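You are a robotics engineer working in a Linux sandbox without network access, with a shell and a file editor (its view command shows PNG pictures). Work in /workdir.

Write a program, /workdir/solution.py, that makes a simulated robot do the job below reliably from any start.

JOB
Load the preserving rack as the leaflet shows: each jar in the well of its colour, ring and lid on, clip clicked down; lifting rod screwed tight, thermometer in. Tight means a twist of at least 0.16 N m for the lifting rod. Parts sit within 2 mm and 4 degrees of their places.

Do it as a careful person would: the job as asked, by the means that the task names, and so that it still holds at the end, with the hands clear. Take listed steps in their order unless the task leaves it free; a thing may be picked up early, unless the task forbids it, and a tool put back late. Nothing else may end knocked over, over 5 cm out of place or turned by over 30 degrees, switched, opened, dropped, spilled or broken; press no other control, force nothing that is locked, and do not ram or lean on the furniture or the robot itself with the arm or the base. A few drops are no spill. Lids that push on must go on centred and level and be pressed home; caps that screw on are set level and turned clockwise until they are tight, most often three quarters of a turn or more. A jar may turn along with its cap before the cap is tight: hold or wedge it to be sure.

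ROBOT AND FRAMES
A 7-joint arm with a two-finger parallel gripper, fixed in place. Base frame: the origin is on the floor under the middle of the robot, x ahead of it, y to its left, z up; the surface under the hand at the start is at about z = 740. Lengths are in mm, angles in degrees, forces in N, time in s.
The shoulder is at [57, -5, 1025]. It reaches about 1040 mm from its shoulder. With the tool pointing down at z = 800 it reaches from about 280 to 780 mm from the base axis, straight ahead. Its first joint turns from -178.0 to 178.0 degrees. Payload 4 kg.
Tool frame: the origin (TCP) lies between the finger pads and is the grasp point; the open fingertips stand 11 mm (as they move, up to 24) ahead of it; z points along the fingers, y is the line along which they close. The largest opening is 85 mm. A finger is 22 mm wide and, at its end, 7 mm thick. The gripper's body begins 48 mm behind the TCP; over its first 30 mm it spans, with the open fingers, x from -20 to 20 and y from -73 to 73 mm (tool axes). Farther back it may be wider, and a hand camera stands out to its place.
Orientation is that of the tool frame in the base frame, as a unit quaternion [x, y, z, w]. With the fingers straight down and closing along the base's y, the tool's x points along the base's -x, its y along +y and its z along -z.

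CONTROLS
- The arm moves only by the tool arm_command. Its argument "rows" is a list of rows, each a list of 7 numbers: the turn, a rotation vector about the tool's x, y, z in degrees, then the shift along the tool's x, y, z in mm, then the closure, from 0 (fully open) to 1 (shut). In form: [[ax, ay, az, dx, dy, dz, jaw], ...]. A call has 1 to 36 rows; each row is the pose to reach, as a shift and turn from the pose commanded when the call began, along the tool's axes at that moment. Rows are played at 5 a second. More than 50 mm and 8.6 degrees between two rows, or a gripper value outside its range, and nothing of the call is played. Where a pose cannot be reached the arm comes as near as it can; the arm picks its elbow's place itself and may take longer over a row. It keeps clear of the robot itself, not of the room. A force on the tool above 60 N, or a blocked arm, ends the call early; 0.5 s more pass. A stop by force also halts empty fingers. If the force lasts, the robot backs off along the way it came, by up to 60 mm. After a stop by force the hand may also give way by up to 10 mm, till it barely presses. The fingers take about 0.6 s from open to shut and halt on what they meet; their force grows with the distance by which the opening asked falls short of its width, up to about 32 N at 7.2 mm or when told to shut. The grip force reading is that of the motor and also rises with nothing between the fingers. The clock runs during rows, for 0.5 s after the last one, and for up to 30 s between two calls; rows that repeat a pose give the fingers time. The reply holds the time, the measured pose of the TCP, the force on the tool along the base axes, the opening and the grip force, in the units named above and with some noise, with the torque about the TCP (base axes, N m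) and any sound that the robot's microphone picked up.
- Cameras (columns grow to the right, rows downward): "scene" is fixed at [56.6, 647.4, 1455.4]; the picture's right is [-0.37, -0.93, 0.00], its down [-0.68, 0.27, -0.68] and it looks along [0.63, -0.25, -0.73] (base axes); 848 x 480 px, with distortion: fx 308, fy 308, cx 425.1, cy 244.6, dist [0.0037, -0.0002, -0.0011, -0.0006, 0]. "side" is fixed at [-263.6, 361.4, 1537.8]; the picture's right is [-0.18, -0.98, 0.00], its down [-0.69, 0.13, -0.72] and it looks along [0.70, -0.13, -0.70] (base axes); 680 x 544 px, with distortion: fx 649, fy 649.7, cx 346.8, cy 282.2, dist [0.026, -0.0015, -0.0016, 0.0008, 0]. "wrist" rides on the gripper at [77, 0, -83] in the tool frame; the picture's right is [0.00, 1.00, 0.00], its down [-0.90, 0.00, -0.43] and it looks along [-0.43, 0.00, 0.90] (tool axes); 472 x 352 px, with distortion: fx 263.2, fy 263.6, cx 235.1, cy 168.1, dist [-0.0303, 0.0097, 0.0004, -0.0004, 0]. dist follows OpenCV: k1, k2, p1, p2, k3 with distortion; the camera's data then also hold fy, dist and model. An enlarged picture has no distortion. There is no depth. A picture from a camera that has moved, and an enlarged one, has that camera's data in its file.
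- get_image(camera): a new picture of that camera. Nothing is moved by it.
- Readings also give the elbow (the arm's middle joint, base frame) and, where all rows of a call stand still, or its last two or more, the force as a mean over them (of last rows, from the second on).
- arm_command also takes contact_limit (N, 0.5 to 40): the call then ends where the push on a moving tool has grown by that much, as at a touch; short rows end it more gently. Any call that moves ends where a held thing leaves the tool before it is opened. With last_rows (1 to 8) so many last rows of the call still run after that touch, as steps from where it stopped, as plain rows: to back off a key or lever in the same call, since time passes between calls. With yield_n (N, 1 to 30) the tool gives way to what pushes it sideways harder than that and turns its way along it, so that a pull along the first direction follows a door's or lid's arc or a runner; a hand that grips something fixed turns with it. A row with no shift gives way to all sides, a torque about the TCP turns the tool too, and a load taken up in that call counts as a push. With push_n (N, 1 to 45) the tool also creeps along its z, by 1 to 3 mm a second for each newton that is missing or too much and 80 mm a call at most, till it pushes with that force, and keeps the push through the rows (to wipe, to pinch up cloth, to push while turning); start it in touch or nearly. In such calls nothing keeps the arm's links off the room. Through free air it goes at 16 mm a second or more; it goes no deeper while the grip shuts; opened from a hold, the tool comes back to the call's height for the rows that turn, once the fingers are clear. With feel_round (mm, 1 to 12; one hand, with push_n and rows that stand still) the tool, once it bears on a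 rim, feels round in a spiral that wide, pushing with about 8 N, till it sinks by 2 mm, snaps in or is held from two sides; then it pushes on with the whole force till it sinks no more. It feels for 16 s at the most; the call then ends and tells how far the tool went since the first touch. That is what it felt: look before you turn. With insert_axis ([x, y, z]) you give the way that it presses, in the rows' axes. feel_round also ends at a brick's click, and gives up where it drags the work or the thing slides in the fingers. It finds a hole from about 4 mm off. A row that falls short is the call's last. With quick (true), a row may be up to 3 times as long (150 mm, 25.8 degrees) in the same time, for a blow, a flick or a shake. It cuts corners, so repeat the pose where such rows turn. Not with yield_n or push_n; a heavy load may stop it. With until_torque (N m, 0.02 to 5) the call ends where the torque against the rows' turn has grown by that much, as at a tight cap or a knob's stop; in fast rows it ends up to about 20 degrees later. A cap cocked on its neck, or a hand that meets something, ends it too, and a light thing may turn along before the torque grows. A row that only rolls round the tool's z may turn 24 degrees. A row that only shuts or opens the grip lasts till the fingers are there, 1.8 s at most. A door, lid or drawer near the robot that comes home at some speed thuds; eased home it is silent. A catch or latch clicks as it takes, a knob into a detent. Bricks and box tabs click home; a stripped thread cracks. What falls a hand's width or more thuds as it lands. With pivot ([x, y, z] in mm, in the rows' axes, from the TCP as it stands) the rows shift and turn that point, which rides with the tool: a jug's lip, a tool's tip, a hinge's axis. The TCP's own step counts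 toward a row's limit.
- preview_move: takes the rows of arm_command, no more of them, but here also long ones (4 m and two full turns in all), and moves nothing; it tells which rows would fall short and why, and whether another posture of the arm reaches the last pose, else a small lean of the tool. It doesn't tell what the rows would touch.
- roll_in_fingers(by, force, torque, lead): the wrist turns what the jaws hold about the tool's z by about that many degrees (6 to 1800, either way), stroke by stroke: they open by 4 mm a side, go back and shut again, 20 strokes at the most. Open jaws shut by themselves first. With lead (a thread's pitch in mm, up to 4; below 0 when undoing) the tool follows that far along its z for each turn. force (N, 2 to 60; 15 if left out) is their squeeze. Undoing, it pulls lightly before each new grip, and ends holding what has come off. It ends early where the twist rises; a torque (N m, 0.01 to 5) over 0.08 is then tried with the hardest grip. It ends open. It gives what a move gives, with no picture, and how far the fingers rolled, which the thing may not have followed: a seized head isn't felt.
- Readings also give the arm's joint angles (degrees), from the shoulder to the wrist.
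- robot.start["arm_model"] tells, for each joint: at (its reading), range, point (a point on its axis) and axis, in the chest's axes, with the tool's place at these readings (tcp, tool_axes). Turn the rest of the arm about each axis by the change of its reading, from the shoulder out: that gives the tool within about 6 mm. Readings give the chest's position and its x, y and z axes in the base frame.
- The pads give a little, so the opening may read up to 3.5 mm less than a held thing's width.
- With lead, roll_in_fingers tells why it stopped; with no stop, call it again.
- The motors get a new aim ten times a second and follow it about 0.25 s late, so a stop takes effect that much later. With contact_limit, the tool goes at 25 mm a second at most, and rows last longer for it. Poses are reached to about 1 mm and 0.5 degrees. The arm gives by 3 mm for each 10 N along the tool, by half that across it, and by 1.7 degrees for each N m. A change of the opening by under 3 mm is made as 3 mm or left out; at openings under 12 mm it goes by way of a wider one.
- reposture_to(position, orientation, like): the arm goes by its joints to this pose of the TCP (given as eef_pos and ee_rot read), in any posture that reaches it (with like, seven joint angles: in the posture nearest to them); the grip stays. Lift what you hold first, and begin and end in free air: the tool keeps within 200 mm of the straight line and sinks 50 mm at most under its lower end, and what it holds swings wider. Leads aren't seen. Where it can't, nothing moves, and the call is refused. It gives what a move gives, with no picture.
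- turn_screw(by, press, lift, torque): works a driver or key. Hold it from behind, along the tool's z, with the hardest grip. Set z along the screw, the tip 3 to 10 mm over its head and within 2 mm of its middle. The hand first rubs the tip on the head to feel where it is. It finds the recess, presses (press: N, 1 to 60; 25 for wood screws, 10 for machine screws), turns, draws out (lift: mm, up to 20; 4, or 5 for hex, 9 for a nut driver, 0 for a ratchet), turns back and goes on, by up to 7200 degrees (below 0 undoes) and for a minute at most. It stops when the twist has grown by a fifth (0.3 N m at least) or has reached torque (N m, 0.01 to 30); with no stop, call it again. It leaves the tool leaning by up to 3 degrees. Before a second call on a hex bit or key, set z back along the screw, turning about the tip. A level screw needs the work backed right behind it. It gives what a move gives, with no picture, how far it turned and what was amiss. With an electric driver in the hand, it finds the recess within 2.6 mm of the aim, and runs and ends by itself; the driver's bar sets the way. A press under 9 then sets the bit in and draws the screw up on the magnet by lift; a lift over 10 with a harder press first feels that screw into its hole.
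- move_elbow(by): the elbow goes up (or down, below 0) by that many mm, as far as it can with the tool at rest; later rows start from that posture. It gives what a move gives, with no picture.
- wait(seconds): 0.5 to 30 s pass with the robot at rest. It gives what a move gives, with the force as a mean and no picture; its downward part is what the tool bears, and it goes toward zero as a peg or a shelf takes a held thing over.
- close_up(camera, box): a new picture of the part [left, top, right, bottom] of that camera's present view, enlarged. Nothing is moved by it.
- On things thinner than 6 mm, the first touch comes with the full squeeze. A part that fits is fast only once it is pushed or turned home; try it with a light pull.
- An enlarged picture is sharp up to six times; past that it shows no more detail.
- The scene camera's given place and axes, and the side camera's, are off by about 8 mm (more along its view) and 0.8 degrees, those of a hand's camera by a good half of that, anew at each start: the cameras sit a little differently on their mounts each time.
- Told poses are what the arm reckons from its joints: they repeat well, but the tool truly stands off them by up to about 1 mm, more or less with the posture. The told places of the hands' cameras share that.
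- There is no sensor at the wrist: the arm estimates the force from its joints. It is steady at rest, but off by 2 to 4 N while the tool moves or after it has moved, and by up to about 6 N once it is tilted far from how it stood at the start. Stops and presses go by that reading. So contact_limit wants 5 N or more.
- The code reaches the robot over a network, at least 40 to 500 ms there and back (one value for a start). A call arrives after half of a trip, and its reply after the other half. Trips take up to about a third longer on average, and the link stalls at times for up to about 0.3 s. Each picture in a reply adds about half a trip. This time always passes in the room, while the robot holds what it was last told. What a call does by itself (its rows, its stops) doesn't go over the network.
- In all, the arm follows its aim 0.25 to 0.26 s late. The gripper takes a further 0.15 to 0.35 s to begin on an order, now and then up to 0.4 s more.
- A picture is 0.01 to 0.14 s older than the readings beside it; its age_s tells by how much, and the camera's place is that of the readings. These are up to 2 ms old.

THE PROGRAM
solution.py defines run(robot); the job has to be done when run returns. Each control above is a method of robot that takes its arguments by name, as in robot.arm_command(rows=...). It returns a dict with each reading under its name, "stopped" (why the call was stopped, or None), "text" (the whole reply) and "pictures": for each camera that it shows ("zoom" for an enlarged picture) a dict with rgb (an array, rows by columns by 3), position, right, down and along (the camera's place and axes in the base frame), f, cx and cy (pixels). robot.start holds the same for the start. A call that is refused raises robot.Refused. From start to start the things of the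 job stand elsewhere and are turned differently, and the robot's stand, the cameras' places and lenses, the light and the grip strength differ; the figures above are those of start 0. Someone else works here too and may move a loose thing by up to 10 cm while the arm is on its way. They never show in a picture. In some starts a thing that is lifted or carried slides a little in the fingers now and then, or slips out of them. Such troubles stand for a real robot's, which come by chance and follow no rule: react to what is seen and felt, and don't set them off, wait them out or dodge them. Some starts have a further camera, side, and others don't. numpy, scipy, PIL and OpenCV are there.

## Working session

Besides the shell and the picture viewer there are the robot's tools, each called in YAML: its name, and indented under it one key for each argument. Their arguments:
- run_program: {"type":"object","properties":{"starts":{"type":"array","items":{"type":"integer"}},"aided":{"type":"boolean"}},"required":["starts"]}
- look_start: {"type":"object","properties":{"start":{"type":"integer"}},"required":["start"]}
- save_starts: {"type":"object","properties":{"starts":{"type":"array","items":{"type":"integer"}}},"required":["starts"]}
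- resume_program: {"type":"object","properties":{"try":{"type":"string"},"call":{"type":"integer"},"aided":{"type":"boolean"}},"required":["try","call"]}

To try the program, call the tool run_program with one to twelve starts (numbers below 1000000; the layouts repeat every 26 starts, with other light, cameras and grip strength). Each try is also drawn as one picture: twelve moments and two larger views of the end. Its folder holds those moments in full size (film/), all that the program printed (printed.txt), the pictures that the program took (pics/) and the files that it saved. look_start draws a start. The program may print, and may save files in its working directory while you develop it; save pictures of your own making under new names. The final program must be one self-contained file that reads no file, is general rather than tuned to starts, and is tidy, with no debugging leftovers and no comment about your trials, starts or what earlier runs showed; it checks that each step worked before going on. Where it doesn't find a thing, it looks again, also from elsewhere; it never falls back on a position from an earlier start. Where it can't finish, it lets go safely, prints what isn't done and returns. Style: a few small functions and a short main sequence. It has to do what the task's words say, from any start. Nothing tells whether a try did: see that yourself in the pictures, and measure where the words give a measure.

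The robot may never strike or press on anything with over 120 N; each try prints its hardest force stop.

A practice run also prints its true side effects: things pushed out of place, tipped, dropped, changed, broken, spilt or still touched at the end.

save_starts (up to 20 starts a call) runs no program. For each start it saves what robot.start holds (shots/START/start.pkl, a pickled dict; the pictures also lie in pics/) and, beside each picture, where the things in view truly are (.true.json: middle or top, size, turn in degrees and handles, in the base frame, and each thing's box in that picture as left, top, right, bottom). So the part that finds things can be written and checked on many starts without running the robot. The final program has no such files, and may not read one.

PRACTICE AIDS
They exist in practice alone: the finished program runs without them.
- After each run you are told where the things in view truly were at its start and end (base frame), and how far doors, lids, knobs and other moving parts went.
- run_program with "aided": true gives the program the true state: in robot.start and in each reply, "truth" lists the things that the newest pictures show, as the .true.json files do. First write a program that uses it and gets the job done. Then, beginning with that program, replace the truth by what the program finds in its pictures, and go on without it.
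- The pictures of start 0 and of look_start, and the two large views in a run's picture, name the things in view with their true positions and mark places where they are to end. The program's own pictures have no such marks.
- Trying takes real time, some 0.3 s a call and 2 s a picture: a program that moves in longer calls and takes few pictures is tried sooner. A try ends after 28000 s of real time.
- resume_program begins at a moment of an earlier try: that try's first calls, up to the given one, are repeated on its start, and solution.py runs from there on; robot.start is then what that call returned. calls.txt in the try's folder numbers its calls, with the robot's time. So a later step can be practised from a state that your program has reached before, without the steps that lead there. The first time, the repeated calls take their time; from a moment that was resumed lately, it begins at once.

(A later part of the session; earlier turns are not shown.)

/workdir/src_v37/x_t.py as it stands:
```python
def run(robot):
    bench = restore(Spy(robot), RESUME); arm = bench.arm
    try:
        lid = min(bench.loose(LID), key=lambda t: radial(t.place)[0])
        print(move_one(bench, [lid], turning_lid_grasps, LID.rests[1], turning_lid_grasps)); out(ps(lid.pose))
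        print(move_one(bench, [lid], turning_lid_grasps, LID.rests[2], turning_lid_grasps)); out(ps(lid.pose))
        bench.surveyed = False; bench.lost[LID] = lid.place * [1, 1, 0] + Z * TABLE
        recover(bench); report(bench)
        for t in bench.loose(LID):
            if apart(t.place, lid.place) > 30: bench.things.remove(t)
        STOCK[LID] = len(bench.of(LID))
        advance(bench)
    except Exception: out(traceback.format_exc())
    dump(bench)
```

```bash
cd /workdir; cat src/e_bench.py src/f_hand.py
```

```text
# ---------------------------------------------------------------- the workplace

STOCK = {**dict.fromkeys([BOARD, STAND, *JARS.values(), ROD, THERMOMETER], 1), RING: 4, LID: 4, CLIP: 4}
SIGHT = 14.5                            # the camera's clearest line of sight, from the tool's z


class Bench:
    """The arm, its camera, and what is known of the things on the table."""

    def __init__(self, robot):
        self.arm = Arm(robot)
        self.lens = robot.start["pictures"]["wrist"]
        self.mount = inverse(self.arm.pose) @ camera_pose(self.lens)
        self.correction, self.cast = np.eye(4), O
        self.table, self.things = None, []
        self.held = None                # the thing in the fingers, and the grasp
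        self.tried = []                 # the poses in which the hand came for things in this step
        self.lost = {}                  # for each kind, where one was last lost
        self.sweeps = 0
        self.surveyed = self.rack_known = False

    def of(self, kind):
        return [t for t in self.things if t.kind is kind]

    def loose(self, kind):
        return [t for t in self.of(kind) if not t.seated]

    def lacks(self, kind):
        return STOCK[kind] - len(self.of(kind))

    def forget(self, thing, place):
        self.things.remove(thing)
        self.lost[thing.kind] = place * [1, 1, 0] + Z * TABLE

    @property
    def rack(self):
        return self.of(RACK)[0].pose

    def in_hole(self, stick):
        mouth, depth = HOLES[stick]
        return self.rack @ shift(mouth - Z * (depth + stick.body[:, 2].min()))

    def on_rack(self, things):
        return [t for t in things if t.kind in STOCK and apart(t.place, at(self.rack)) < 100]

    def on_table(self, place):
        """Whether a loose thing could be there."""
        x, y, _ = carry(inverse(self.of(LEAFLET)[0].pose), place)
        return depth_in(self.table, place) > 0 and not (x > 0 and abs(y) < 205)

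    def obstacles(self, *but):
        return np.vstack([np.empty((0, 3))] + [t.points for t in self.things if t not in but])

    def picture(self, points, margin=10):
        """An enlarged wrist picture that takes in the points."""
        local = carry(inverse(self.arm.pose @ self.mount @ self.correction), points)
        pixels = local[:, :2] / local[:, 2:].clip(30) * self.lens["f"] + [self.lens["cx"], self.lens["cy"]]
        size = np.array(self.lens["rgb"].shape[1::-1])
        margin = margin * self.lens["f"] / local[:, 2].clip(30).mean()
        low = (pixels.min(0) - margin).clip(0, size - 60)
        high = (pixels.max(0) + margin).clip(low + 60, size)
        reply = self.arm.robot.close_up(camera="wrist", box=[int(v) for v in (*low, *high)])
        view = View(reply["pictures"]["zoom"], self.arm.pose, self.arm.width, self.correction)
        view.colours -= self.cast
        return view

    def look(self, place, radius, distance=410, side=0.0, slant=None, offset=O):
        """Moves the camera over a place and takes a picture; none where it can't get there."""
        reach, angle = radial(place + offset)
        slant = np.clip((reach - 620) / 14, 0, 35) if slant is None else slant
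        pose = tool(O, angle + side, slant + SIGHT)
        sight = heading(angle + side) * np.sin(np.radians(slant)) - Z * np.cos(np.radians(slant))
        goal = shift(place + offset - distance * sight - at(pose @ self.mount)) @ pose
        path = self.arm.plan(goal, self.obstacles())
        if path is None or self.arm.follow(path):
            return []
        return [self.picture(circle(place, radius, Z)[:, :3], 0)]


def find_table(bench):
    angles = sorted(range(-60, 101, 40), reverse=bool(radial(at(bench.arm.pose))[1] > 20))
    views = [v for a in angles for v in bench.look(polar(660, a, TABLE), 600, 455, slant=20)]
    if not views:
        raise Trouble("the table was not seen")
    bench.cast = colour_cast(views)
    for view in views:
        view.colours -= bench.cast
    bench.table = table_outline(views)


def sweep(bench):
    """Close views that cover the table within the arm's reach, from other places each time."""
    views, stagger = [], bench.sweeps * 0.38 % 1
    bench.sweeps += 1
    for i, reach in enumerate(np.array([330, 510, 690, 860]) + 60 * stagger):
        step = np.degrees(200 / reach)
        for angle in np.arange(step * stagger - 90, 120, step)[::(-1) ** i]:
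            if depth_in(bench.table, polar(reach, angle, TABLE)) > -45:
                views += bench.look(polar(reach, angle, TABLE), 175)
    bench.table = table_outline(views, bench.table)
    return views


def find_fixture(bench, kind, views, depth, askance=180):
    """The one thing of a kind that stands `depth` from the table's edge and faces the robot well enough."""
    def is_possible(thing):
        turned = wrap(bearing(thing.pose[:3, 0]) - radial(thing.place)[1])
        return depth_in(bench.table, thing.place) > depth and abs(turned) <= askance

    found = bench.of(kind) + locate(kind, views, is_possible, 1)
    if not found:
        raise Trouble(f"the {kind.name} was not found")
    return max(found, key=lambda thing: thing.match)


def find_leaflet(bench, views):
    leaflet = find_fixture(bench, LEAFLET, views, 100, 60)
    bench.things = [t for t in bench.things if t.kind is not LEAFLET] + [leaflet]


def find_rack(bench, views):
    """Finds the rack, and sets the camera true by it."""
    rack, load = find_fixture(bench, RACK, views, 80), [thing for thing in bench.things if thing.seated]
    middle, across = rack.place + Z * 10, heading(radial(rack.place)[1] + 90)
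    close = [v for s in (-150, 150) for v in bench.look(middle, 110, 330, offset=across * s)]
    for distance, side, slant in ((300, 90, 10), (230, 120, -SIGHT), (230, 0, -SIGHT), (230, -120, -SIGHT),
                                  (300, -90, 10)):
        close += bench.look(middle, 110, distance, side, slant)
    for view, thing in itertools.product(close, load):
        view.hide(carry(rack.pose @ inverse(bench.rack), thing.points))
    correction, rack = calibrate(rack, close)
    if rack.match < 0.4:
        raise Trouble("the rack was not seen clearly")
    for thing in load:
        thing.pose = rack.pose @ inverse(bench.rack) @ thing.pose
    for view in views:
        view.pose = view.told @ correction
    bench.things = [t for t in bench.things if t.kind is not RACK] + [rack]
    bench.correction, bench.rack_known = correction, True


def check_rack(bench):
    """Sees by its holes whether the rack still stands where it did."""
    view = bench.picture(bench.of(RACK)[0].points, 0)
    for thing in bench.on_rack(bench.things):
        view.hide(thing.points)
    view.hide(carry(bench.arm.pose, bench.arm.load.points))
    plain = edge_offsets(view, rack_marks, bench.rack, 1.5)[3]
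    if len(plain) > 40 and plain.mean() < 0.2:
        bench.of(RACK)[0].match, bench.rack_known = 0.3, False
        raise Trouble("the rack has moved")


def check_load(bench):
    """Sees whether the rings and lids that nothing holds down are still on their jars."""
    load = [thing for thing in bench.things if thing.seated]
    for thing in load:
        top = max((t for t in load if apart(t.place, thing.place) < 20), key=lambda t: t.place[2])
        views = bench.look(thing.place, 45, 250) if thing is top and thing.kind in (RING, LID) else []
        if views and fit(thing.kind, thing.pose, views).match < 0.2:
            bench.forget(thing, thing.place)


def add_things(bench, kinds, views, again, lifts=(0,)):
    """Adds what the views show of missing things, the clearest first; a repeated search is less choosy."""
    plates = cKDTree(np.vstack([t.points[:, :2] for kind in (RACK, BOARD, STAND) for t in bench.of(kind)]))

    def is_possible(thing):
        alike = bench.of(ROD) + bench.of(THERMOMETER) if thing.kind in STICKS else bench.of(thing.kind)
        ground = TABLE + 6.5 * (plates.query(thing.points[:, :2])[0] < 5)
        return (bench.on_table(thing.place) and all(apart(thing.place, t.place) > 25 for t in alike)
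                and np.mean(thing.points[:, 2] < ground - 4) < 0.1)

    found = [thing for kind in filter(bench.lacks, kinds) for thing in locate(
        kind, views, is_possible, bench.lacks(kind), again > 0 or kind in STICKS, lifts,
        [bench.in_hole(kind)] if kind in STICKS else [])]
    for thing in sorted(found, key=lambda t: -t.match):
        if thing.match > thing.kind.sure - 0.1 * again and bench.lacks(thing.kind) and is_possible(thing):
            bench.things.append(thing)


def search_near(bench, kind, place, again):
    """Looks closely, from over a place and from round it, for a thing that was lost there."""
    offsets = O, *(120 * heading(radial(place)[1] + np.arange(0, 360, 90) + 30 * again))
    views = [view for offset in offsets for view in bench.look(place, 150, 350, offset=offset)]
    add_things(bench, [kind], views, again + 1, (0, 9, 20, 40, 68))


def survey(bench):
    """Finds the table and the rack where they are not known, and all that is not yet on the rack."""
    bench.arm.straighten()
    if bench.table is None:
        find_table(bench)
    views = sweep(bench)
    if not bench.rack_known:
        find_leaflet(bench, views)
        find_rack(bench, views)
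    find_leaflet(bench, views)
    check_load(bench)
    placed = [thing for thing in bench.on_rack(bench.things) if not thing.views]
    bench.things = bench.of(RACK) + bench.of(LEAFLET) + placed
    for again in range(3):
        views = sweep(bench) if again else views
        for view in views:
            view.hide(bench.of(LEAFLET)[0].points)
        add_things(bench, (BOARD, STAND), views, again)
        add_things(bench, STOCK, views, again)
        for kind in filter(bench.lacks, bench.lost):
            search_near(bench, kind, bench.lost[kind], again)
        if not any(map(bench.lacks, STOCK)):
            break
    bench.surveyed = True


# ---------------------------------------------------------------- choosing grasps and places

TILTS = 0, 10, 20, 35, 45, 52, 58
STEEP = -0.45                           # the fingers always point down by more than this


@dataclass
class Grasp:
    pose: np.ndarray                    # the hand, in the thing's frame
    opening: float
    width: float                        # what the fingers read when they hold it
    cost: float = 0.0
    shallow: bool = False               # the fingertips feel their way down to what the thing lies on


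def pinch(place, facing, tilt, width):
    """The hand with the low end of its pads, shut to `width`, at a place."""
    x = -11 * np.clip(tilt / 40, -1, 1)
    lift = (11 - abs(x)) * abs(np.sin(np.radians(tilt)))
    return tool(place + Z * lift, facing, tilt) @ shift([-x, 0, -fingertip(width)])


def is_upright(thing, within=25):
    return between(thing.pose[:3, 2], Z) < within


def grasp_of(thing, hand, opening, width, cost=0.0, shallow=False):
    return Grasp(inverse(thing.pose) @ hand, opening, width, cost, shallow)


def jar_grasps(jar):
    return [grasp_of(jar, tool(carry(jar.pose, Z * 52), facing, tilt), opening, 53.5, tilt / 8 + cost)
            for facing in ROUND for tilt in (0, 8, 16, 26) for opening, cost in ((74, 0), (63, 1))
            if is_upright(jar, 6)]


def lid_grasps(lid):
    return [grasp_of(lid, pinch(lid.place + Z * 2.5, facing, tilt, 54), opening, 53.5, tilt / 12 + cost)
            for facing in ROUND for tilt in (0, 10, 20, 30, 42) for opening, cost in ((70, 0), (62, 1))
            if is_upright(lid, 4)]


def tab_grasps(ring, depth=7, cost=0):
    """The fingers reach down past both sides of the tab."""
    return [Grasp(shift([39 + out, 0, -depth]) @ turn([lean, tilt, 0]) @ pinch(O, 180, 0, 12), 19, 11,
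                  cost + out + (abs(lean) + abs(tilt)) / 2, depth < 0)
            for out in (0, 2) for lean in (0, -3, 3) for tilt in (0, -3, 3)]


def tab_tip_grasps(ring):
    """The very fingertips pinch the tab where it lies flat on something."""
    return tab_grasps(ring, -1.8, 4)


def push_grasps(ring, way):
    """The open fingers stand behind the ring, outside of its rails."""
    behind = flat(ring.place, bearing(way)) @ shift([-33, 0, -4])
    return [grasp_of(ring, behind @ turn([lean, tilt, 0]) @ pinch(O, 180, 0, 39), 39, 39,
                     (abs(lean) + abs(tilt)) / 4) for lean in (0, -3, 3, -6, 6) for tilt in (0, -6, 6)]


def rake_grasps(thing, way):
    """The shut fingertips stand just over the table behind a part of the thing."""
    grasps, foot = [], flat(thing.place * [1, 1, 0] + Z * (TABLE + 6), bearing(way))
    for behind, aside, side, tilt in itertools.product(
            range(5, 50, 8), (0, -9, 9), (0, -12, 12), TILTS):
        hand = pinch(carry(foot, [-behind, aside, 0]), radial(thing.place)[1] + side, tilt, 0)
        if hand_gap(hand, 0, thing.points) > 2:
            grasps.append(grasp_of(thing, hand, 0, 0, behind / 15 + abs(aside) / 6 + tilt / 30))
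    return grasps


def turning_clip_grasps(clip):
    """Across the legs of a clip on its side, and aslant, so that the same hand can stand it on its feet."""
    place, way = carry(clip.pose, Z * 2) - Z * 6.3, bearing(-clip.pose[:3, 2])
    return [grasp_of(clip, pinch(place, way, tilt, 61), opening, 60, cost + abs(tilt - 45) / 15)
            for tilt in (45, 40, 50) for opening, cost in ((76, 0), (68, 1)) if abs(clip.pose[2, 1]) > 0.95]


def hump_grasps(clip):
    along = bearing(clip.pose[:3, 0])
    return [grasp_of(clip, pinch(carry(clip.pose, Z * 11), along + back, tilt, 16), 32, 16, abs(tilt) / 8)
            for back in (0, 180) for tilt in (0, 10, 20, 30) if is_upright(clip, 8)]


def head_grasps(thing):
    """Over the head toward the foot, so that the same hand can hold a stick or a jar upright."""
    height, width, depth = {ROD: (0, 31, 8), THERMOMETER: (0, 42, 12)}.get(thing.kind, (40, 53, 12))
    place, way = carry(thing.pose, Z * height), bearing(-thing.pose[:3, 2])
    return [grasp_of(thing, tool(place, way, tilt) @ shift(Z * (depth - fingertip(width))), width + 16, width,
                     abs(tilt - 45) / 10) for tilt in (45, 38, 52)]


def face_grasps(stick):
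    """Between the two faces of the head, short of the shaft. The rod's knob tapers, so it holds less well."""
    along, (width, cost) = stick.pose[:3, 2], (25.5, 7) if stick.kind is ROD else (12, 2.5)
    askew, short = about(stick.place, swing(along * [1, 1, 0], along)), shift(-Z * (6 + fingertip(width)))
    return [grasp_of(stick, askew @ tool(stick.place, bearing(along) + side, tilt) @ short, width + 14, width,
                     cost + tilt / 25) for side in (90, -90) for tilt in TILTS]


def any_grasps(thing):
    """All ways to pinch the thing, however it lies."""
    grasps, body = face_grasps(thing) if thing.kind in STICKS else [], thing.points
    twins = np.arange(0, 180, 7.5) if thing.kind.twins is ROUND else thing.kind.twins
    for p, twin, side in itertools.product(thing.kind.pinches, twins, (1, -1)):
        frame = thing.pose @ turn(Z * twin)
        place, across = carry(frame, p.place), side * frame[:3, :3] @ p.across
        slope = abs(between(across, Z) - 90)
        for tilt in TILTS if slope < 50 else ():
            hand = about(place, swing(across * [1, 1, 0], across)) @ pinch(
                place - Z * p.depth, bearing(across) + 90, tilt, p.width)
            if hand_gap(hand, p.width + 3, body) > 0:
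                grasps.append(grasp_of(thing, hand, p.width + p.room, p.width, p.cost + (slope + tilt) / 20,
                                       p.depth < 0))
    return grasps


def backed(hand):
    return hand @ shift(-Z * 72 / max(-hand[2, 2], 0.75))


def raised(hand, height=70):
    return shift(Z * height) @ hand


def awkwardness(hand, opening, obstacles):
    """The cost of having the hand at a thing, and of the ways there and back; infinite if it won't do."""
    if hand[2, 2] > STEEP or wrist_angles(hand) is None:
        return np.inf
    poses = hand, backed(hand), raised(hand)
    cost = sum(map(strain, poses)) / 2
    if cost == np.inf or hand_bottom(hand, opening) < TABLE - 0.5:
        return np.inf
    near = obstacles[apart(obstacles, at(hand)) < 330]
    gap = min(hand_gap(pose, opening, near) for pose in (*poses, hand @ shift(-Z * 25)))
    return cost + max(0, 10 - gap) / 3 if gap > 1.5 else np.inf


def ranked_grasps(bench, thing, grasps):
    """The grasps that will do, with their costs, the best first; one that was tried before costs more."""
    obstacles, costs = bench.obstacles(thing), []
    for grasp in grasps:
        hand = thing.pose @ grasp.pose
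        repeats = sum(np.allclose(hand, pose, rtol=0, atol=[0.1, 0.1, 0.1, 8]) for pose in bench.tried)
        costs.append(grasp.cost + 2 * repeats + awkwardness(hand, grasp.opening, obstacles))
    return [(c, g) for c, g in sorted(zip(costs, grasps), key=lambda pair: pair[0]) if c < np.inf]


def ranked_targets(bench, thing, grasp, targets, roll):
    """The targets, and their twins, at which the grasp can deliver the thing; the best first."""
    obstacles, found = bench.obstacles(thing), []
    for i, target in enumerate(targets):
        for pose in (target @ turn(Z * a) for a in thing.kind.twins):
            cost = awkwardness(pose @ grasp.pose, grasp.opening, obstacles)
            if cost < np.inf:
                found.append((cost + i / 10 + abs(wrist_angles(pose @ grasp.pose)[3] - roll) / 150, pose))
        if found and min(cost for cost, _ in found) < 1.5 + i / 8:
            break
    return sorted(found, key=lambda pair: pair[0])


def best_grasp(bench, thing, grasps, targets):
    """The least awkward grasp that serves for both taking and placing, with its cost."""
    best, ups = (np.inf, None), [(t @ turn(Z * a))[2, :3] for t in targets[:1] for a in thing.kind.twins]
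    grasps = [g for g in grasps if any(up @ g.pose[:3, 2] < STEEP for up in ups)]
    for cost, grasp in ranked_grasps(bench, thing, grasps)[:25]:
        if cost < best[0] - 0.7:
            placed = ranked_targets(bench, thing, grasp, targets, wrist_angles(thing.pose @ grasp.pose)[3])
            if placed and cost + placed[0][0] < best[0]:
                best = cost + placed[0][0], grasp
    return best


def free_spots(bench, thing):
    """Roomy places within easy reach, the best first."""
    nearest = cKDTree(bench.obstacles(thing)[:, :2])
    spots = [polar(r, a, TABLE) for r in range(380, 690, 25) for a in np.arange(-80, 110, 1500 / r)]
    room = [min(nearest.query(s[:2])[0], depth_in(bench.table, s) + 10, 110) for s in spots]
    worth = [r - apart(s, thing.place) / 25 - abs(radial(s)[0] - 540) / 10 for r, s in zip(room, spots)]
    chosen = []
    for i in np.argsort(worth)[::-1]:
        if room[i] > 45 and len(chosen) < 12 and all(apart(spots[i], s) > 55 for s in chosen):
            chosen.append(spots[i])
    return chosen


def free_poses(bench, thing, rest, next_grasps):
    """Poses on free table in which one of the next grasps will be easy."""
    obstacles = bench.obstacles(thing)
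    nearest, found = cKDTree(obstacles[:, :2]), []
    for i, spot in enumerate(free_spots(bench, thing)):
        for angle in range(0, 360, 30 if len(thing.kind.headings(rest)) > 1 else 360):
            there = Thing(thing.kind, flat(spot, radial(spot)[1] + angle) @ rest)
            if (nearest.query(there.points[:, :2])[0].min() > 18
                    and min(depth_in(bench.table, p) for p in there.points[::7]) > 25):
                grasps = next_grasps(there)
                cost = min((awkwardness(there.pose @ g.pose, g.opening, obstacles)
                            for g in grasps if g.cost < grasps[0].cost + 0.6), default=0)
                found.append((cost + i / 5, there.pose))
    return [pose for cost, pose in sorted(found, key=lambda pair: pair[0])[:14] if cost < 8]


# ---------------------------------------------------------------- taking and setting down

def holds(arm, grasp):
    return grasp.width - 4.5 < arm.width < grasp.width + 3.5


def look_again(bench, thing, slack=LEVEL):
    """Updates a thing's pose from a new picture; tells how far it was off."""
    view = bench.picture(thing.points)
    for lenient, needed in ((False, thing.kind.sure / 2), (bool(thing.views), 0.55)):
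        seen = fit(thing.kind, thing.pose, [view], 5, slack, lenient=lenient)
        if seen.match > needed:
            break
    else:
        bench.forget(thing, thing.place)
        raise Trouble(f"the {thing.kind.name} is not where it should be")
    if thing.views and apart(seen.place, thing.place) < 5:
        seen = fit(thing.kind, seen.pose, [view] * 4 + thing.views, 2, lenient=lenient)
    else:
        thing.views = []
    off = np.linalg.norm(seen.points - thing.points, axis=1).max()
    thing.pose = seen.pose
    return off


def approach(bench, thing, grasp):
    """Goes over the thing, looks at it once more and lowers the open fingers; tells the hand's aim."""
    arm = bench.arm
    bench.tried.append(thing.pose @ grasp.pose)
    for _ in range(3):
        arm.opening = grasp.opening
        hand = thing.pose @ grasp.pose
        arm.travel(backed(hand), bench.obstacles(), then=[hand, raised(hand)])
        if look_again(bench, thing) < 6:
            break
    hand = thing.pose @ grasp.pose
    if awkwardness(hand, grasp.opening, bench.obstacles(thing)) == np.inf:
        raise Misfit(f"no room for the hand at the {thing.kind.name}")
    arm.line(hand @ shift(-Z * 34))
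    touched = arm.line(hand @ shift(-Z * 8), contact_limit=8)
    if touched or arm.line(hand @ shift(Z * 4 * grasp.shallow), contact_limit=6):
        if np.linalg.norm(at(arm.pose) - at(hand)) > 3.5:
            raise Trouble(f"the hand met something at the {thing.kind.name}")
    return hand


def take(bench, thing, grasp):
    arm, hand = bench.arm, approach(bench, thing, grasp)
    arm.grip(grasp.width - 1.5 if grasp.shallow else 0)
    if not holds(arm, grasp):
        arm.grip(grasp.opening)
        raise Trouble(f"the fingers missed the {thing.kind.name}")
    sideways = Y * at(inverse(arm.pose) @ hand)[1]
    arm.load = Thing(thing.kind, inverse(arm.pose @ shift(sideways)) @ thing.pose)
    bench.held = thing, grasp
    if arm.line(raised(arm.pose), 10):
        raise Trouble(f"the {thing.kind.name} did not come up")


def regauge(bench, reach, slack, outline=None):
    """Measures how the thing sits in the fingers now; tells whether it was seen there."""
    arm = bench.arm
    expected = Thing(arm.load.kind, arm.pose @ arm.load.pose)
    view = bench.picture(expected.points, 2 * reach)
    seen = fit(expected.kind, expected.pose, [view], reach, slack, arm.pose @ shift(Z * 15), outline)
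    if seen.match > 0.45:
        arm.load.pose = inverse(arm.pose) @ seen.pose
    return seen.match > 0.45


def bring(bench, targets, height=45):
    """Carries the thing over one of the targets and tells which."""
    arm, (thing, grasp) = bench.arm, bench.held
    for _, target in ranked_targets(bench, thing, grasp, targets, arm.reading["joint angles"][6])[:6]:
        hand = target @ inverse(arm.load.pose)
        path = arm.plan(raised(hand, height), bench.obstacles(thing), then=[hand])
        if path:
            if arm.follow(path) or not arm.is_holding:
                raise Trouble(f"the {thing.kind.name} did not arrive")
            return target
    raise Trouble(f"no way to bring the {thing.kind.name} to its place")


def lower(bench, target, entry=3.0):
    """Lowers the thing till it bears on something; tells how much too high it is then."""
    arm = bench.arm
    hand = target @ inverse(arm.load.pose)
    arm.line(raised(hand, entry + 12), 10)
    if not arm.line(raised(hand, entry + 2), contact_limit=7):
        arm.line(raised(hand, -6), contact_limit=6)
    return arm.pose[2, 3] - hand[2, 3]


def feel_in(bench, target, depth):
    """Lowers the thing `depth` into its hole; where it bears on the rim, tries a little to each side."""
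    arm, (thing, grasp) = bench.arm, bench.held
    across = bearing(arm.pose[:3, 1])
    for distance, angle in [(0, 0), *itertools.product((2.2, 4.4), (90, -90, 0, 180))]:
        high = lower(bench, shift(distance * heading(across + angle)) @ target, depth)
        if high < depth / 2:
            if high > -4.5 and holds(arm, grasp):
                return
            break
        arm.nudge(Z * 6)
    raise Trouble(f"the {thing.kind.name} does not go in")


def let_go(bench, pose=None):
    """Opens the fingers and draws the hand back."""
    arm, (thing, grasp) = bench.arm, bench.held
    thing.pose, thing.views = arm.pose @ arm.load.pose if pose is None else pose, []
    arm.load = bench.held = None
    arm.grip(grasp.opening)
    arm.line(backed(arm.pose), 15)


def settled(bench, target):
    """The target, moved level to where the held thing is."""
    return shift((at(bench.arm.pose @ bench.arm.load.pose) - at(target)) * [1, 1, 0]) @ target


def set_down(bench, targets):
    """Sets the thing down by touch, as it may have slid in the fingers."""
    target = bring(bench, targets)
    lower(bench, target, 20)
    if not bench.arm.is_holding:
        raise Trouble(f"the {bench.held[0].kind.name} slipped out")
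    let_go(bench, settled(bench, target))


def is_covered(bench, thing):
    """Whether a stick lies on or over the thing."""
    for stick in bench.loose(ROD) + bench.loose(THERMOMETER):
        if stick is not thing:
            distance, nearest = cKDTree(thing.points[:, :2]).query(stick.points[:, :2])
            under = thing.points[nearest[distance < 5], 2].max(initial=0)
            if (stick.points[distance < 5, 2] > under).any():
                return True
    return False


def handiest(bench, things, grasps_of, targets_of):
    """The thing that is easiest to move, with its grasp and its targets; or None."""
    best = np.inf, None
    for thing in sorted(things, key=lambda t: radial(t.place)[0]):
        if best[0] > 3 and not is_covered(bench, thing):
            targets = targets_of(thing)
            cost, grasp = best_grasp(bench, thing, grasps_of(thing), targets)
            if cost < best[0]:
                best = cost, (thing, grasp, targets)
    return best[1]


def move_one(bench, things, grasps_of, rest, next_grasps):
    """Sets one of the things on free table, ready for its next grasp; tells whether it could."""
    choice = handiest(bench, things, grasps_of, lambda t: free_poses(bench, t, rest, next_grasps))
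    if choice:
        take(bench, *choice[:2])
        set_down(bench, choice[2])
    return bool(choice)
```

```bash
cd /workdir; cat src/g_job.py src/h_run.py
```

```text
# ---------------------------------------------------------------- getting hold of the parts

def stages(kind):
    """How a thing gets handier, the best first: by which grasps, into which rest, for which grasps next."""
    if kind is CLIP:
        ways = ((turning_clip_grasps, 0, hump_grasps), (any_grasps, 1, turning_clip_grasps),
                (any_grasps, 2, hump_grasps))
    elif kind is LID:
        ways = [(any_grasps, 0, lid_grasps)]
    elif kind is RING:
        ways = [(any_grasps, 0, tab_tip_grasps)]
    elif kind in STICKS:
        ways = [(any_grasps, 0, head_grasps)]
    else:
        ways = (any_grasps, 0, jar_grasps), (any_grasps, 1, head_grasps)
    return [(grasps, kind.rests[rest], next_grasps) for grasps, rest, next_grasps in ways]


def lay_aside(bench, things):
    return any(move_one(bench, things, *stage) for stage in stages(things[0].kind))


def rake_in(bench, thing):
    """Draws a low thing over free table toward the robot; tells whether it could."""
    others = cKDTree(bench.obstacles(thing))
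    for way in 80 * heading(radial(thing.place)[1] + np.array([180, 150, 210, 120, 240])):
        swept = np.vstack([thing.points + way * share for share in (0.25, 0.5, 0.75, 1)])
        if others.query(swept)[0].min() > 5 and bench.on_table(thing.place + 1.5 * way):
            choice = handiest(bench, [thing], lambda t: rake_grasps(t, way), lambda t: [shift(way) @ t.pose])
            if choice:
                hand = approach(bench, thing, choice[1])
                bench.arm.line(shift(way) @ hand, 8)
                bench.arm.line(backed(bench.arm.pose))
                survey(bench)
                return True
    return False


def make_room(bench, things):
    """Moves away what lies nearest to things that can't be taken, or else rakes one of them in."""
    movable = *STICKS, LID, CLIP, *JARS.values()
    others = [t for kind in movable for t in bench.loose(kind) if t not in things]
    gaps = {t: min(cKDTree(t.points).query(thing.points)[0].min() for thing in things) for t in others}
    if not (any(gaps[t] < 90 and lay_aside(bench, [t]) for t in sorted(others, key=gaps.get))
            or any(t.kind in (CLIP, LID, *STICKS) and rake_in(bench, t) for t in things)):
        raise Trouble(f"no {things[0].kind.name} can be taken")


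def way_out(bench, ring):
    """For a ring that lies in line on a pair of rails, the push that brings its tab out past their ends."""
    for board in bench.of(BOARD):
        local = inverse(board.pose) @ ring.pose
        (x, y, z), side = at(local), np.sign(local[0, 0])
        if abs(x) < RAIL_END - 35 and abs(abs(y) - 42.5) < 4 and abs(z - 15) < 3 and abs(local[0, 0]) > 0.98:
            return board.pose[:3, 0] * 1.025 * ((RAIL_END - 22) * side - x)
    return None


def slide_ring(bench, rings):
    """Pushes the foremost ring along its rails, or else lays one aside; tells whether it could."""
    arm, in_line = bench.arm, [ring for ring in rings if way_out(bench, ring) is not None]
    foremost = sorted(in_line, key=lambda ring: np.linalg.norm(way_out(bench, ring)))[:1]
    choice = handiest(bench, foremost, lambda ring: push_grasps(ring, way_out(bench, ring)),
                      lambda ring: [shift(way_out(bench, ring)) @ ring.pose])
    if not choice:
        return lay_aside(bench, rings)
    ring, board = choice[0], bench.of(BOARD)[0]
    hand, way = approach(bench, ring, choice[1]), way_out(bench, ring)
    if way is None:
        raise Trouble("the ring has left its rails")
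    arm.line(shift(way + 4 * unit(way)) @ hand, 8)
    arm.nudge(-3 * unit(way))
    arm.line(backed(arm.pose))
    ring.pose = shift(way) @ ring.pose
    views = bench.look(board.place, 130, 300)
    for thing in (board, *in_line) if views else ():
        thing.pose, thing.views = fit(thing.kind, thing.pose, views).pose, views
    return True


def fetch(bench, kind, grasps_of, target, prepare=lay_aside):
    """Takes a thing in a grasp that can deliver it, first of all one that lies astray on the rack."""
    for _ in range(6):
        likely = [thing for thing in bench.loose(kind) if thing.match > 0.5]
        things = bench.on_rack(likely) or likely or bench.loose(kind)
        if not things:
            raise Trouble(f"no {kind.name} was found")
        choice = handiest(bench, things, grasps_of, lambda thing: [target])
        if choice:
            take(bench, *choice[:2])
            return choice[0]
        if not prepare(bench, things):
            make_room(bench, things)
    raise Trouble(f"no {kind.name} can be taken")


def deliver(bench, target, height=45):
    """Carries the thing over its place on the rack and tells the pose to lower it to."""
    target = bring(bench, [target], height)
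    if not holds(bench.arm, bench.held[1]):
        raise Trouble(f"the {bench.held[0].kind.name} has slid in the fingers")
    check_rack(bench)
    return target


# ---------------------------------------------------------------- the steps of the job

def confirm(bench, thing, target, slack):
    """Looks whether a thing that was let go sits right."""
    look_again(bench, thing, slack)
    tilt, high = between(thing.pose[:3, 2], Z), thing.place[2] - target[2, 3]
    if apart(thing.place, at(target)) > 3.5 or tilt > 5 or abs(high) > 4.5:
        raise Trouble(f"the {thing.kind.name} does not sit right")
    return thing


def in_well(bench, colour, height, angle=0.0):
    return bench.rack @ flat(WELL_CIRCLE * heading(WELLS[colour]) + Z * (7 + height), angle)


def seat_jar(bench, colour):
    jar = fetch(bench, JARS[colour], jar_grasps, in_well(bench, colour, 0))
    target = deliver(bench, in_well(bench, colour, 0))
    feel_in(bench, target, 16)
    let_go(bench, target)
    return jar


def seat_ring(bench, colour):
    def grasps_of(ring):
        return tab_grasps(ring) + (tab_tip_grasps(ring) if way_out(bench, ring) is None else [])

    arm, target = bench.arm, in_well(bench, colour, 56, 0 if colour in ("purple", "yellow") else 180)
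    ring = fetch(bench, RING, grasps_of, target, slide_ring)
    deliver(bench, target)
    if not regauge(bench, 5, (4, 0.4, 3, 0.7, 5, 0.7)):
        raise Trouble("the ring is not in the fingers")
    for height in (22, 11, 0.8):
        arm.line(raised(target @ inverse(arm.load.pose), height), 5)
    let_go(bench)
    return confirm(bench, ring, target, (3, 3, 2, 3, 3, 5))


def seat_lid(bench, colour):
    lid = fetch(bench, LID, lid_grasps, in_well(bench, colour, 58))
    target = deliver(bench, in_well(bench, colour, 58))
    if lower(bench, target, 6) > 2.5:
        raise Trouble("the lid does not go on")
    bench.arm.nudge(-Z * 4)
    bench.arm.nudge(Z * 3)
    let_go(bench, settled(bench, target))
    return confirm(bench, lid, target, (3, 3, 0, 0, 0, 0))


def press_down(arm, place, snaps):
    """Presses straight down in steps till one more snap is heard, or the force grows too high."""
    free = arm.reading["force"][2]
    for _ in range(12):
        if arm.snaps == snaps and arm.reading["force"][2] - free < 34:
            arm.nudge((place - at(arm.pose)) * [0.7, 0.7, 0] - Z * 3.5)
    arm.nudge(Z * max(arm.reading["force"][2] - 3, 0) * 0.55)


def seat_clip(bench, colour):
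    clip = fetch(bench, CLIP, hump_grasps, in_well(bench, colour, 63, 90))
    target = deliver(bench, in_well(bench, colour, 63, 90), 55)
    arm, snaps = bench.arm, bench.arm.snaps
    if lower(bench, target, 26) > 12:
        raise Trouble("the clip does not go over the lid")
    press_down(arm, at(target @ inverse(arm.load.pose)), snaps)
    if arm.snaps == snaps:
        raise Trouble("the clip did not click")
    let_go(bench, target)
    return clip


def gauge_tip(bench, near):
    """Finds where the tip of the upright stick is, by touching bare table and looking at it there."""
    arm, stick = bench.arm, bench.held[0]
    spots = sorted(free_spots(bench, stick)[:6], key=lambda spot: apart(spot, near))
    high = lower(bench, bring(bench, [shift(spot - Z * stick.bounds[0, 2]) for spot in spots], 25))
    arm.load.pose = arm.load.pose @ shift(-Z * high)
    arm.nudge(Z * 12)
    regauge(bench, 9, (0, 0.3, 0, 0.5, 5, 0.5), rod_tip if stick.kind is ROD else thermometer_tip)


def insert_stick(bench, kind):
    """Takes a stick by its head, turns it upright and stands it in its hole."""
    arm, target, depth = bench.arm, bench.in_hole(kind), HOLES[kind][1]
    stick = fetch(bench, kind, head_grasps, target)
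    gauge_tip(bench, at(target))
    target = deliver(bench, target, depth + 20)
    feel_in(bench, target, depth)
    arm.nudge(-Z * 3)
    arm.grip(bench.held[1].opening)
    arm.grip(0)
    if not holds(arm, bench.held[1]):
        raise Trouble(f"the {kind.name} did not stay upright")
    let_go(bench, target)
    return stick


def screw_tight(bench, rod):
    arm, hand = bench.arm, tool(rod.place + Z * 6, radial(rod.place)[1])
    arm.opening = 50
    arm.travel(backed(hand), bench.obstacles())
    arm.line(raised(hand, 25))
    arm.line(hand, contact_limit=8)
    for _ in range(6):
        reply = arm.call("roll_in_fingers", by=720, force=15, torque=0.25, lead=1.5)
        tight = "rose to the torque" in reply["text"]
        if tight or arm.width < 20:
            break
    if arm.width < 20:
        bench.forget(rod, rod.place)
    arm.grip(50)
    arm.line(backed(arm.pose))
    if not tight:
        raise Trouble("the rod did not come tight")


def seat_rod(bench):
    standing = [rod for rod in bench.loose(ROD) if is_upright(rod)]
    rod = standing[0] if standing else insert_stick(bench, ROD)
    screw_tight(bench, rod)
    return rod


def seat_thermometer(bench):
    return insert_stick(bench, THERMOMETER)


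def steps():
    """The steps in the leaflet's order."""
    closing, others = (seat_ring, seat_lid, seat_clip), ("green", "purple", "yellow")
    return ([(seat_jar, colour) for colour in WELLS] + [(step, "orange") for step in closing]
            + [(step, colour) for step in closing for colour in others] + [(seat_rod,), (seat_thermometer,)])


# ---------------------------------------------------------------- the main sequence

def empty_hand(bench):
    """Draws the hand up and puts back what it still holds."""
    arm = bench.arm
    arm.nudge(Z * np.clip(TABLE + 170 - arm.pose[2, 3], 0, 70), step=10)
    if bench.held and arm.is_holding:
        set_down(bench, [bench.held[0].pose])
    elif bench.held:
        bench.forget(bench.held[0], at(arm.pose))
        arm.load = bench.held = None


def withdraw(bench):
    """Leaves the hand empty and clear; a thing that can't be put back is lowered where it is."""
    arm = bench.arm
    with contextlib.suppress(Trouble, arm.robot.Refused):
        empty_hand(bench)
    if bench.held:
        arm.nudge(Z * (TABLE - arm.pose[2, 3]), contact_limit=6)
        let_go(bench)
    arm.straighten()


def recover(bench):
    """After any trouble, and at first: frees the hand and looks over the table."""
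    if not bench.surveyed:
        empty_hand(bench)
        survey(bench)


def undone(bench):
    return [step for step in steps() if all(thing.seated != step for thing in bench.things)]


def advance(bench):
    """Does the first step that is not done, with new tries after any trouble; tells whether it could."""
    bench.tried = []
    for _ in range(10):
        try:
            recover(bench)
            seat, *details = undone(bench)[0]
            seat(bench, *details).seated = (seat, *details)
            return True
        except (Trouble, bench.arm.robot.Refused) as trouble:
            print(f"Trouble: {trouble}")
            bench.surveyed &= isinstance(trouble, Misfit)
    return False


def run(robot):
    bench = Bench(robot)
    for _ in range(2 * len(steps())):
        if not (undone(bench) and advance(bench)):
            break
    withdraw(bench)
    for seat, *colour in undone(bench):
        print("Not done:", *colour, seat.__name__.removeprefix("seat_"))
```

```bash
cd /workdir; grep -n -A8 'look_again #27' runs/039_start54/log.txt | cut -c1-260 | head -40; cat src/x_t.py; cat src/x_dev.py; cat mock.py; cat dev.py; cat smoke.sh
```

```text
123:[696]   look_again #27 clip m 0.92 d [0.3 0.4 0. ] [ 0.   0.  -0.5] [688.1 307.5 748. ] yaw 46.6 tilt 90.0 
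124-[697]    arm_ [706.5, 305.2, 801.1] F [-1.1, 1.0, -0.4] w 17.2   
125-[698]    arm_ [707.8, 309.3, 776.5] F [-0.6, 1.5, -1.0] w 17.2   
126-[699]    arm_ [708.8, 311.2, 766.5] F [-1.4, 1.0, 0.1] w 17.2   
127-[700]    arm_ [708.7, 311.2, 766.8] F [-1.7, 1.3, 0.7] w 11.2   
128-[701]    arm_ [708.7, 311.2, 766.8] F [-1.4, 1.1, -0.2] w 16.8   
129-[701] Traceback (most recent call last):
130-  File "solution.py", line 1877, in run
131-    out(move_one(bench, [clip], lambda t: [g for g in any_grasps(t) if g.width == 7], CLIP.rests[1], turning_clip_grasps))
def run(robot):
    global VERBOSE
    bench = restore(Spy(robot), RESUME); arm = bench.arm
    try:
        lid = bench.loose(LID)[0]
        for k in range(6):
            off = heading(radial(lid.place)[1] + 90 + 60 * (k // 2)) * 100 * (-1) ** k
            vs = bench.look(lid.place, 175, offset=off)
            for w in (0.5, 1.5):
                arm.call('wait', seconds=w); vs.append(bench.picture(circle(lid.place + Z * 0, 175, Z)[:, :3], 0))
            out('settle', [(_fit(LID, lid.pose, [v], 6).place - lid.place)[:2].round(1).tolist() for v in vs])
        VERBOSE = True
        for colour, case in (('green', 'B'), ('purple', 'A'), ('yellow', 'C')):
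            target = in_well(bench, colour, 58)
            gs = lid_grasps if case != 'A' else lambda l: [Grasp(shift(Z * 4.2) @ g.pose, g.opening, g.width, g.cost) for g in lid_grasps(l)]
            lid = fetch(bench, LID, gs, target)
            if case == 'A': arm.load.pose = arm.load.pose @ shift(Z * 4.2)
            target = deliver(bench, target)
            high = lower(bench, shift({'A': O, 'B': X * 3.5, 'C': Y * 2.6}[case]) @ target, 6)
            arm.follow([arm.pose] * 3, push_n=10, feel_round=5); out(case, high, arm.reading['text'][-600:])
            arm.nudge(Z * 2)
            let_go(bench, settled(bench, target))
            try: confirm(bench, lid, target, (3, 3, 0, 0, 0, 0)); lid.seated = (seat_lid, colour)
            except Trouble as e: out(e)
        for clip in bench.loose(CLIP):
            out(move_one(bench, [clip], lambda t: [g for g in any_grasps(t) if g.width == 7], CLIP.rests[1], turning_clip_grasps))
            arm.travel(backed(arm.pose), bench.obstacles()); look_again(bench, clip)
    except Exception: out(traceback.format_exc())
    dump(bench)


# ================================================================ development wrapper
import pickle, time, traceback
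np.set_printoptions(suppress=True, precision=1, linewidth=200)
LOG, PICS, T0 = [], [], time.time()
CALLS = [0]
def out(*a):
    with open('log.txt', 'a') as f: f.write(' '.join(map(str, (f'[{CALLS[0]}]', *a))) + '\n')
def ps(pose):
    return f"{at(pose).round(1)} yaw {bearing(pose[:3,0] if abs(pose[2,0])<.9 else pose[:3,2]):.1f} tilt {between(pose[:3,2],Z):.1f}"
_view = View.__init__
def view_init(self, picture, hand, opening, correction):
    _view(self, picture, hand, opening, correction); self.n = len(PICS)
    z = {k: v for k, v in picture.items() if k != 'rgb'}
    z.update(rgb=cv2.imencode('.png', picture['rgb'])[1], tool=hand, width=opening, correction=correction, call=CALLS[0], name=traceback.extract_stack()[-3:][0].name, fits=[], truth=TRUTH[0]); PICS.append(z)
View.__init__ = view_init
TRUTH = [None]
class Spy:
    def __init__(s, r): s.r = r; s.start = r.start; s.Refused = r.Refused
    def __getattr__(s, n):
        def f(**k):
            CALLS[0] += 1
            r = getattr(s.r, n)(**k)
            if 'truth' in r: TRUTH[0] = r['truth']
            ex = ' | '.join(l for l in r['text'].split('\n') if not l.startswith(('time_s','eef_pos','ee_rot','force:','moment','width','gripper_force','joint','elbow','chest','truth','mean force','stopped','stops so','no fault')))
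            if n == 'preview_move':
                if 'fall short' in ex: out('   preview', ex[ex.find('('):][:150])
            elif n != 'close_up' and (r.get('stopped') or ex or n != 'arm_command' or VERBOSE):
                st = (r.get('stopped') or '').replace('the force on the tool changed by as much as was asked', 'TOUCH').split('; the commanded')[0]
                out('  ', n[:4], r.get('eef_pos'), 'F', r.get('force'), 'w', r.get('width'), st, ex[:200], r.get('joint angles') if n != 'arm_command' else '')
            return r
        return f
VERBOSE = False
def true_near(kind, p):
    name = kind.name.split()[-1]
    c = [t for t in TRUTH[0] or [] if t['name'].endswith(name)]
    if not c: return ''
    t = min(c, key=lambda t: apart(np.array(t['centre']), p))
    return f"TRUE {t['centre']} yaw {t['yaw']} tilt {t['tilt']} z {t['foot_top_z']}" if apart(np.array(t['centre']), p) < 80 else ''
def report(bench):
    out('cast', bench.cast.round(2).tolist(), 'correction', at(bench.correction), turn_of(bench.correction).round(2).tolist())
    for t in bench.things: out(' ', t.kind.name, ps(t.pose), f'm {t.match:.2f} v{len(t.views)}', true_near(t.kind, t.place)[:26])
def dump(bench):
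    pickle.dump(PICS, open('log.pkl', 'wb'))
    pickle.dump(state(bench), open('state.pkl', 'wb'))
def state(bench):
    return dict(cast=bench.cast, correction=bench.correction, table=bench.table, mount=bench.mount, lens={k: bench.lens[k] for k in ('f', 'cx', 'cy')}, things=[(t.kind.name, t.pose, bool(t.seated)) for t in bench.things], call=CALLS[0])

_fit = fit
def fit(kind, pose, views, *a, **k):
    t = _fit(kind, pose, views, *a, **k)
    who = traceback.extract_stack()[-2].name
    if who not in ('locate', 'find_rack') and views:
        d = inverse(a[2] if len(a) > 2 else level_frame(pose))
        e = d @ t.pose @ inverse(pose) @ inverse(d)
        PICS[views[0].n]['fits'].append((kind.name, pose, t.pose, t.match))
        out(f'  {who} #{views[0].n} {kind.name} m {t.match:.2f} d', at(e), turn_of(e), ps(t.pose), true_near(kind, t.place) if len(views) == 1 else '')
    return t
_take = take
def take(bench, thing, grasp):
    _take(bench, thing, grasp); out('  width', bench.arm.width)
_lower = lower
def lower(bench, target, *a):
    h = _lower(bench, target, *a); hand = target @ inverse(bench.arm.load.pose)
    out('  lower', to_polar(hand, 0).round(), 'err', at(bench.arm.pose) - at(hand), turn_of(inverse(hand) @ bench.arm.pose)); return h
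STATES = {}
import builtins
SAID = []
class Enough(Exception): pass
def print(*a):
    builtins.print(f'[{CALLS[0]}]', *a); out('!!', *a); SAID.append(str(a[0]))
    if SAID[-3:] == [SAID[-1]] * 3 and 'was found' in SAID[-1]: raise Enough
_add = add_things
def add_things(bench, kinds, views, *a):
    n = len(bench.things); t0 = time.time(); _add(bench, kinds, views, *a); lack = [k.name for k in STOCK if bench.lacks(k)]
    if (len(STATES) or lack) and kinds != (BOARD, STAND): out('  found', *a, f'{time.time()-t0:.0f}s', ' '.join(f'{t.kind.name[:5]} {t.place[0]:.0f},{t.place[1]:.0f},{t.place[2]:.0f}:{t.match:.2f}' for t in bench.things[n:] if t.match < .8 or n > 5 and len(bench.things) - n < 4), 'LACK' * bool(lack), *lack)
_offsets = edge_offsets
def edge_offsets(view, outline, pose, reach, *a):
    r = _offsets(view, outline, pose, reach, *a)
    if outline is rack_marks and reach == 1.5: out(f'  rackcheck #{view.n} n {len(r[3])} plain {r[3].mean() if len(r[3]) else 0:.2f}')
    return r
_approach = approach
def approach(bench, thing, grasp):
    h = thing.pose @ grasp.pose
    out('approach', thing.kind.name, 'polar', to_polar(h, 0).round(), 'open', grasp.opening, 'cost', round(grasp.cost, 1), f't {time.time()-T0:.0f}')
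    return _approach(bench, thing, grasp)
KINDS = {k.name: k for k in (*STOCK, RACK, LEAFLET)}
def restore(robot, s):
    b = Bench.__new__(Bench); b.arm = Arm(robot); b.lens = dict(s['lens'], rgb=np.zeros((352, 472, 3))); b.mount = s['mount']; b.correction = s['correction']; b.table = s['table']
    b.held = None; b.lost = {}; b.tried = []; b.cast = s.get('cast', O); b.sweeps = 1; b.surveyed = b.rack_known = True; b.things = [Thing(KINDS[n], p, seated=d) for n, p, d in s['things']]; CALLS[0] = s['call']
    for t in b.things:
        if t.seated:
            c = min(WELLS, key=lambda c: apart(at(in_well(b, c, 0)), t.place)); f = {RING: seat_ring, LID: seat_lid, CLIP: seat_clip, ROD: seat_rod, THERMOMETER: seat_thermometer}.get(t.kind, seat_jar)
            t.seated = (f,) if t.kind in STICKS else (f, c)
    for name, x, y in s.get('lost', []): b.lost[KINDS[name]] = np.array([x, y, TABLE]); b.surveyed = False
    return b
INJECT = {}
_follow = Arm.follow
def follow(self, poses, **limits):
    who = [f.name for f in traceback.extract_stack()[-4:-1]]
    p = INJECT.get(self.load.kind.name.split()[-1], 0) if self.load else 0
    share = 1 if who[-1] == 'bring' else 0.3 if 'take' in who and 'grip' not in who else 0.1 if 'lower' in who else 0
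    if p and INJECT['left'] > 0 and RNG[0].random() < p * share:
        k = RNG[0].integers(1, len(poses) + 1); INJECT['left'] -= 1; was = self.opening
        _follow(self, poses[:k], **limits); name = self.load.kind.name
        self.opening = self.width + 5; _follow(self, [self.pose] * 3); self.opening = was
        _follow(self, [self.pose] * 3); out('INJECT', name, who[-2:], k, len(poses), 'from', ps(self.pose @ self.load.pose)); return True
    return _follow(self, poses, **limits)
Arm.follow = follow
RNG = [None]
import pickle,numpy as np,json,cv2
from scipy.spatial.transform import Rotation as Rot
class Mock:
    class Refused(Exception): pass
    def __init__(s,n,S):
        s.S=S; s.start=pickle.load(open(f'/workdir/shots/{n}/start.pkl','rb')); s.start['truth']=json.load(open(f'/workdir/shots/{n}/pics/000_side.true.json'))['things']
        s.T=S.shift(s.start['eef_pos'])@S.turn(Rot.from_quat(s.start['ee_rot']).as_rotvec(degrees=True)); s.w=85; s.n=0
    def rd(s):
        s.n+=1; q=s.S.wrist_angles(s.T) or (0,0,0,0)
        return {'eef_pos':list(s.T[:3,3]),'ee_rot':list(Rot.from_matrix(s.T[:3,:3]).as_quat()),'width':s.w,'stopped':None,'text':'','joint angles':[0,0,0,*np.round(q)],'force':[0,0,0]}
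    def arm_command(s,rows,**k):
        assert 1<=len(rows)<=36; p=np.zeros(6)
        for r in rows:
            assert np.linalg.norm(r[3:6]-p[3:])<=50 and np.degrees((Rot.from_rotvec(p[:3],degrees=True).inv()*Rot.from_rotvec(r[:3],degrees=True)).magnitude())<=8.6,(r,p); p=np.array(r[:6])
        s.T=s.T@s.S.shift(p[3:])@s.S.turn(p[:3]); s.w=85*(1-rows[-1][6]); return s.rd()
    def preview_move(s,rows): return {'text':''}
    def reposture_to(s,position,orientation,like): s.T=s.S.shift(position)@s.S.turn(Rot.from_quat(orientation).as_rotvec(degrees=True)); return s.rd()
    def close_up(s,camera,box):
        assert 0<=box[0]<box[2]<=472 and 0<=box[1]<box[3]<=352,box
        return {'pictures':{'zoom':{'rgb':np.zeros((351,472,3),np.uint8)}}}
"dev.py [RUN STEP] [LAST]: builds solution.py for a whole try or for a resume"
import sys,os,pickle,glob,base64,zlib
a=sys.argv[1:]; last=int(a.pop()) if len(a)%2 else 99
os.system('./mk.sh src/x_dev.py src/x_run.py')
with open('solution.py','a') as f:
    if a:
        d=glob.glob(f'runs/{a[0]}*')[0]; s=pickle.load(open(d+'/states.pkl','rb'))[int(a[1])]
        s['lost']=eval(os.environ.get('LOST','[]')); f.write(f"import base64\nRESUME=pickle.loads(base64.b64decode({base64.b64encode(pickle.dumps(s))}))\nFIRST,LAST={a[1]},{last}\n"); print('resume',os.path.basename(d),'call',s['call'])
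    else: f.write(f'RESUME=None\nFIRST,LAST=0,{last}\n')
#!/bin/bash
mkdir -p /workdir/tmp/sm; cd /workdir/tmp/sm; rm -f log.txt; PYTHONPATH=/workdir:$PYTHONPATH python - <<'P'
import solution as S,mock,pickle
S.RESUME=pickle.load(open('/workdir/tmp/s12.pkl','rb')); S.FIRST,S.LAST=0,1
class M(mock.Mock):
    def close_up(s,**k): raise KeyError('smoke ok')
S.run(M(12,S))
P
```

```bash
cd /workdir; ls runs | tail -20; ls runs/039_start54 runs/039_start54/pics | head -60; tail -30 runs/039_start54/log.txt | cut -c1-260
```

```text
034_start45
034_start46
034_start47
034_start48
035_start41
036_start37
037_start37
038_start49
038_start50
038_start51
038_start52
038_start53
038_start54
038_start55
038_start56
038_start57
038_start58
038_start59
038_start60
039_start54
runs/039_start54:
calls.txt
film
film.png
log.pkl
log.txt
pics
printed.txt
solution.py
state.pkl

runs/039_start54/pics:
640_zoom.json
640_zoom.png
643_zoom.json
643_zoom.png
645_zoom.json
645_zoom.png
647_zoom.json
647_zoom.png
650_zoom.json
650_zoom.png
652_zoom.json
652_zoom.png
654_zoom.json
654_zoom.png
657_zoom.json
657_zoom.png
659_zoom.json
659_zoom.png
661_zoom.json
661_zoom.png
664_zoom.json
664_zoom.png
666_zoom.json
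666_zoom.png
668_zoom.json
668_zoom.png
671_zoom.json
671_zoom.png
673_zoom.json
673_zoom.png
676_zoom.json
676_zoom.png
679_zoom.json
679_zoom.png
681_zoom.json
681_zoom.png
683_zoom.json
683_zoom.png
686_zoom.json
686_zoom.png
694_zoom.json
694_zoom.png
703_zoom.json
703_zoom.png
706_zoom.json
706_zoom.png
714_zoom.json
714_zoom.png
joints allow a turn about the tool's z of: [210.0, -210.0]
the tool went since the first touch: [0.3, 0.8, -0.1]
chest position: [0.1, 0.0, 1024.7]
chest axes: [[1.0, 0.0, 0.0001], [0.0, 1.0, 0.0001], [-0.0001, -0.0001, 1.0]]
[690]    arm_ [548.5, 266.1, 827.8] F [-1.4, 0.8, 3.4] w 54.1   
[691]    arm_ [548.3, 265.9, 827.9] F [-0.4, 2.6, -1.5] w 70.4   
[692]    arm_ [547.2, 266.8, 897.2] F [-0.5, 1.9, -2.2] w 70.4   
[693]   look_again #26 lid m 0.80 d [-1.2 -1.7 -0. ] [0. 0. 0.] [547.6 264.  805. ] yaw 13.9 tilt 0.0 TRUE [548.0, 264.0, 811.0] yaw -59.0 tilt 0 z [805.0, 817.0]
[693] approach clip polar [719.  26. 767.   8.  -6.  54.] open 17 cost 3.5 t 290
[695]    arm_ [706.6, 297.8, 838.2] F [-1.0, -0.3, -0.7] w 17.2   
[696]   look_again #27 clip m 0.92 d [0.3 0.4 0. ] [ 0.   0.  -0.5] [688.1 307.5 748. ] yaw 46.6 tilt 90.0 
[697]    arm_ [706.5, 305.2, 801.1] F [-1.1, 1.0, -0.4] w 17.2   
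[698]    arm_ [707.8, 309.3, 776.5] F [-0.6, 1.5, -1.0] w 17.2   
[699]    arm_ [708.8, 311.2, 766.5] F [-1.4, 1.0, 0.1] w 17.2   
[700]    arm_ [708.7, 311.2, 766.8] F [-1.7, 1.3, 0.7] w 11.2   
[701]    arm_ [708.7, 311.2, 766.8] F [-1.4, 1.1, -0.2] w 16.8   
[701] Traceback (most recent call last):
  File "solution.py", line 1877, in run
    out(move_one(bench, [clip], lambda t: [g for g in any_grasps(t) if g.width == 7], CLIP.rests[1], turning_clip_grasps))
        ~~~~~~~~^^^^^^^^^^^^^^^^^^^^^^^^^^^^^^^^^^^^^^^^^^^^^^^^^^^^^^^^^^^^^^^^^^^^^^^^^^^^^^^^^^^^^^^^^^^^^^^^^^^^^^^^^
  File "solution.py", line 1418, in move_one
    take(bench, *choice[:2])
    ~~~~^^^^^^^^^^^^^^^^^^^^
  File "solution.py", line 1781, in take
    _take(bench, thing, grasp); out('  width', bench.arm.width)
    ~~~~~^^^^^^^^^^^^^^^^^^^^^
  File "solution.py", line 1312, in take
    raise Trouble(f"the fingers missed the {thing.kind.name}")
<run_path>.Trouble: the fingers missed the clip
```

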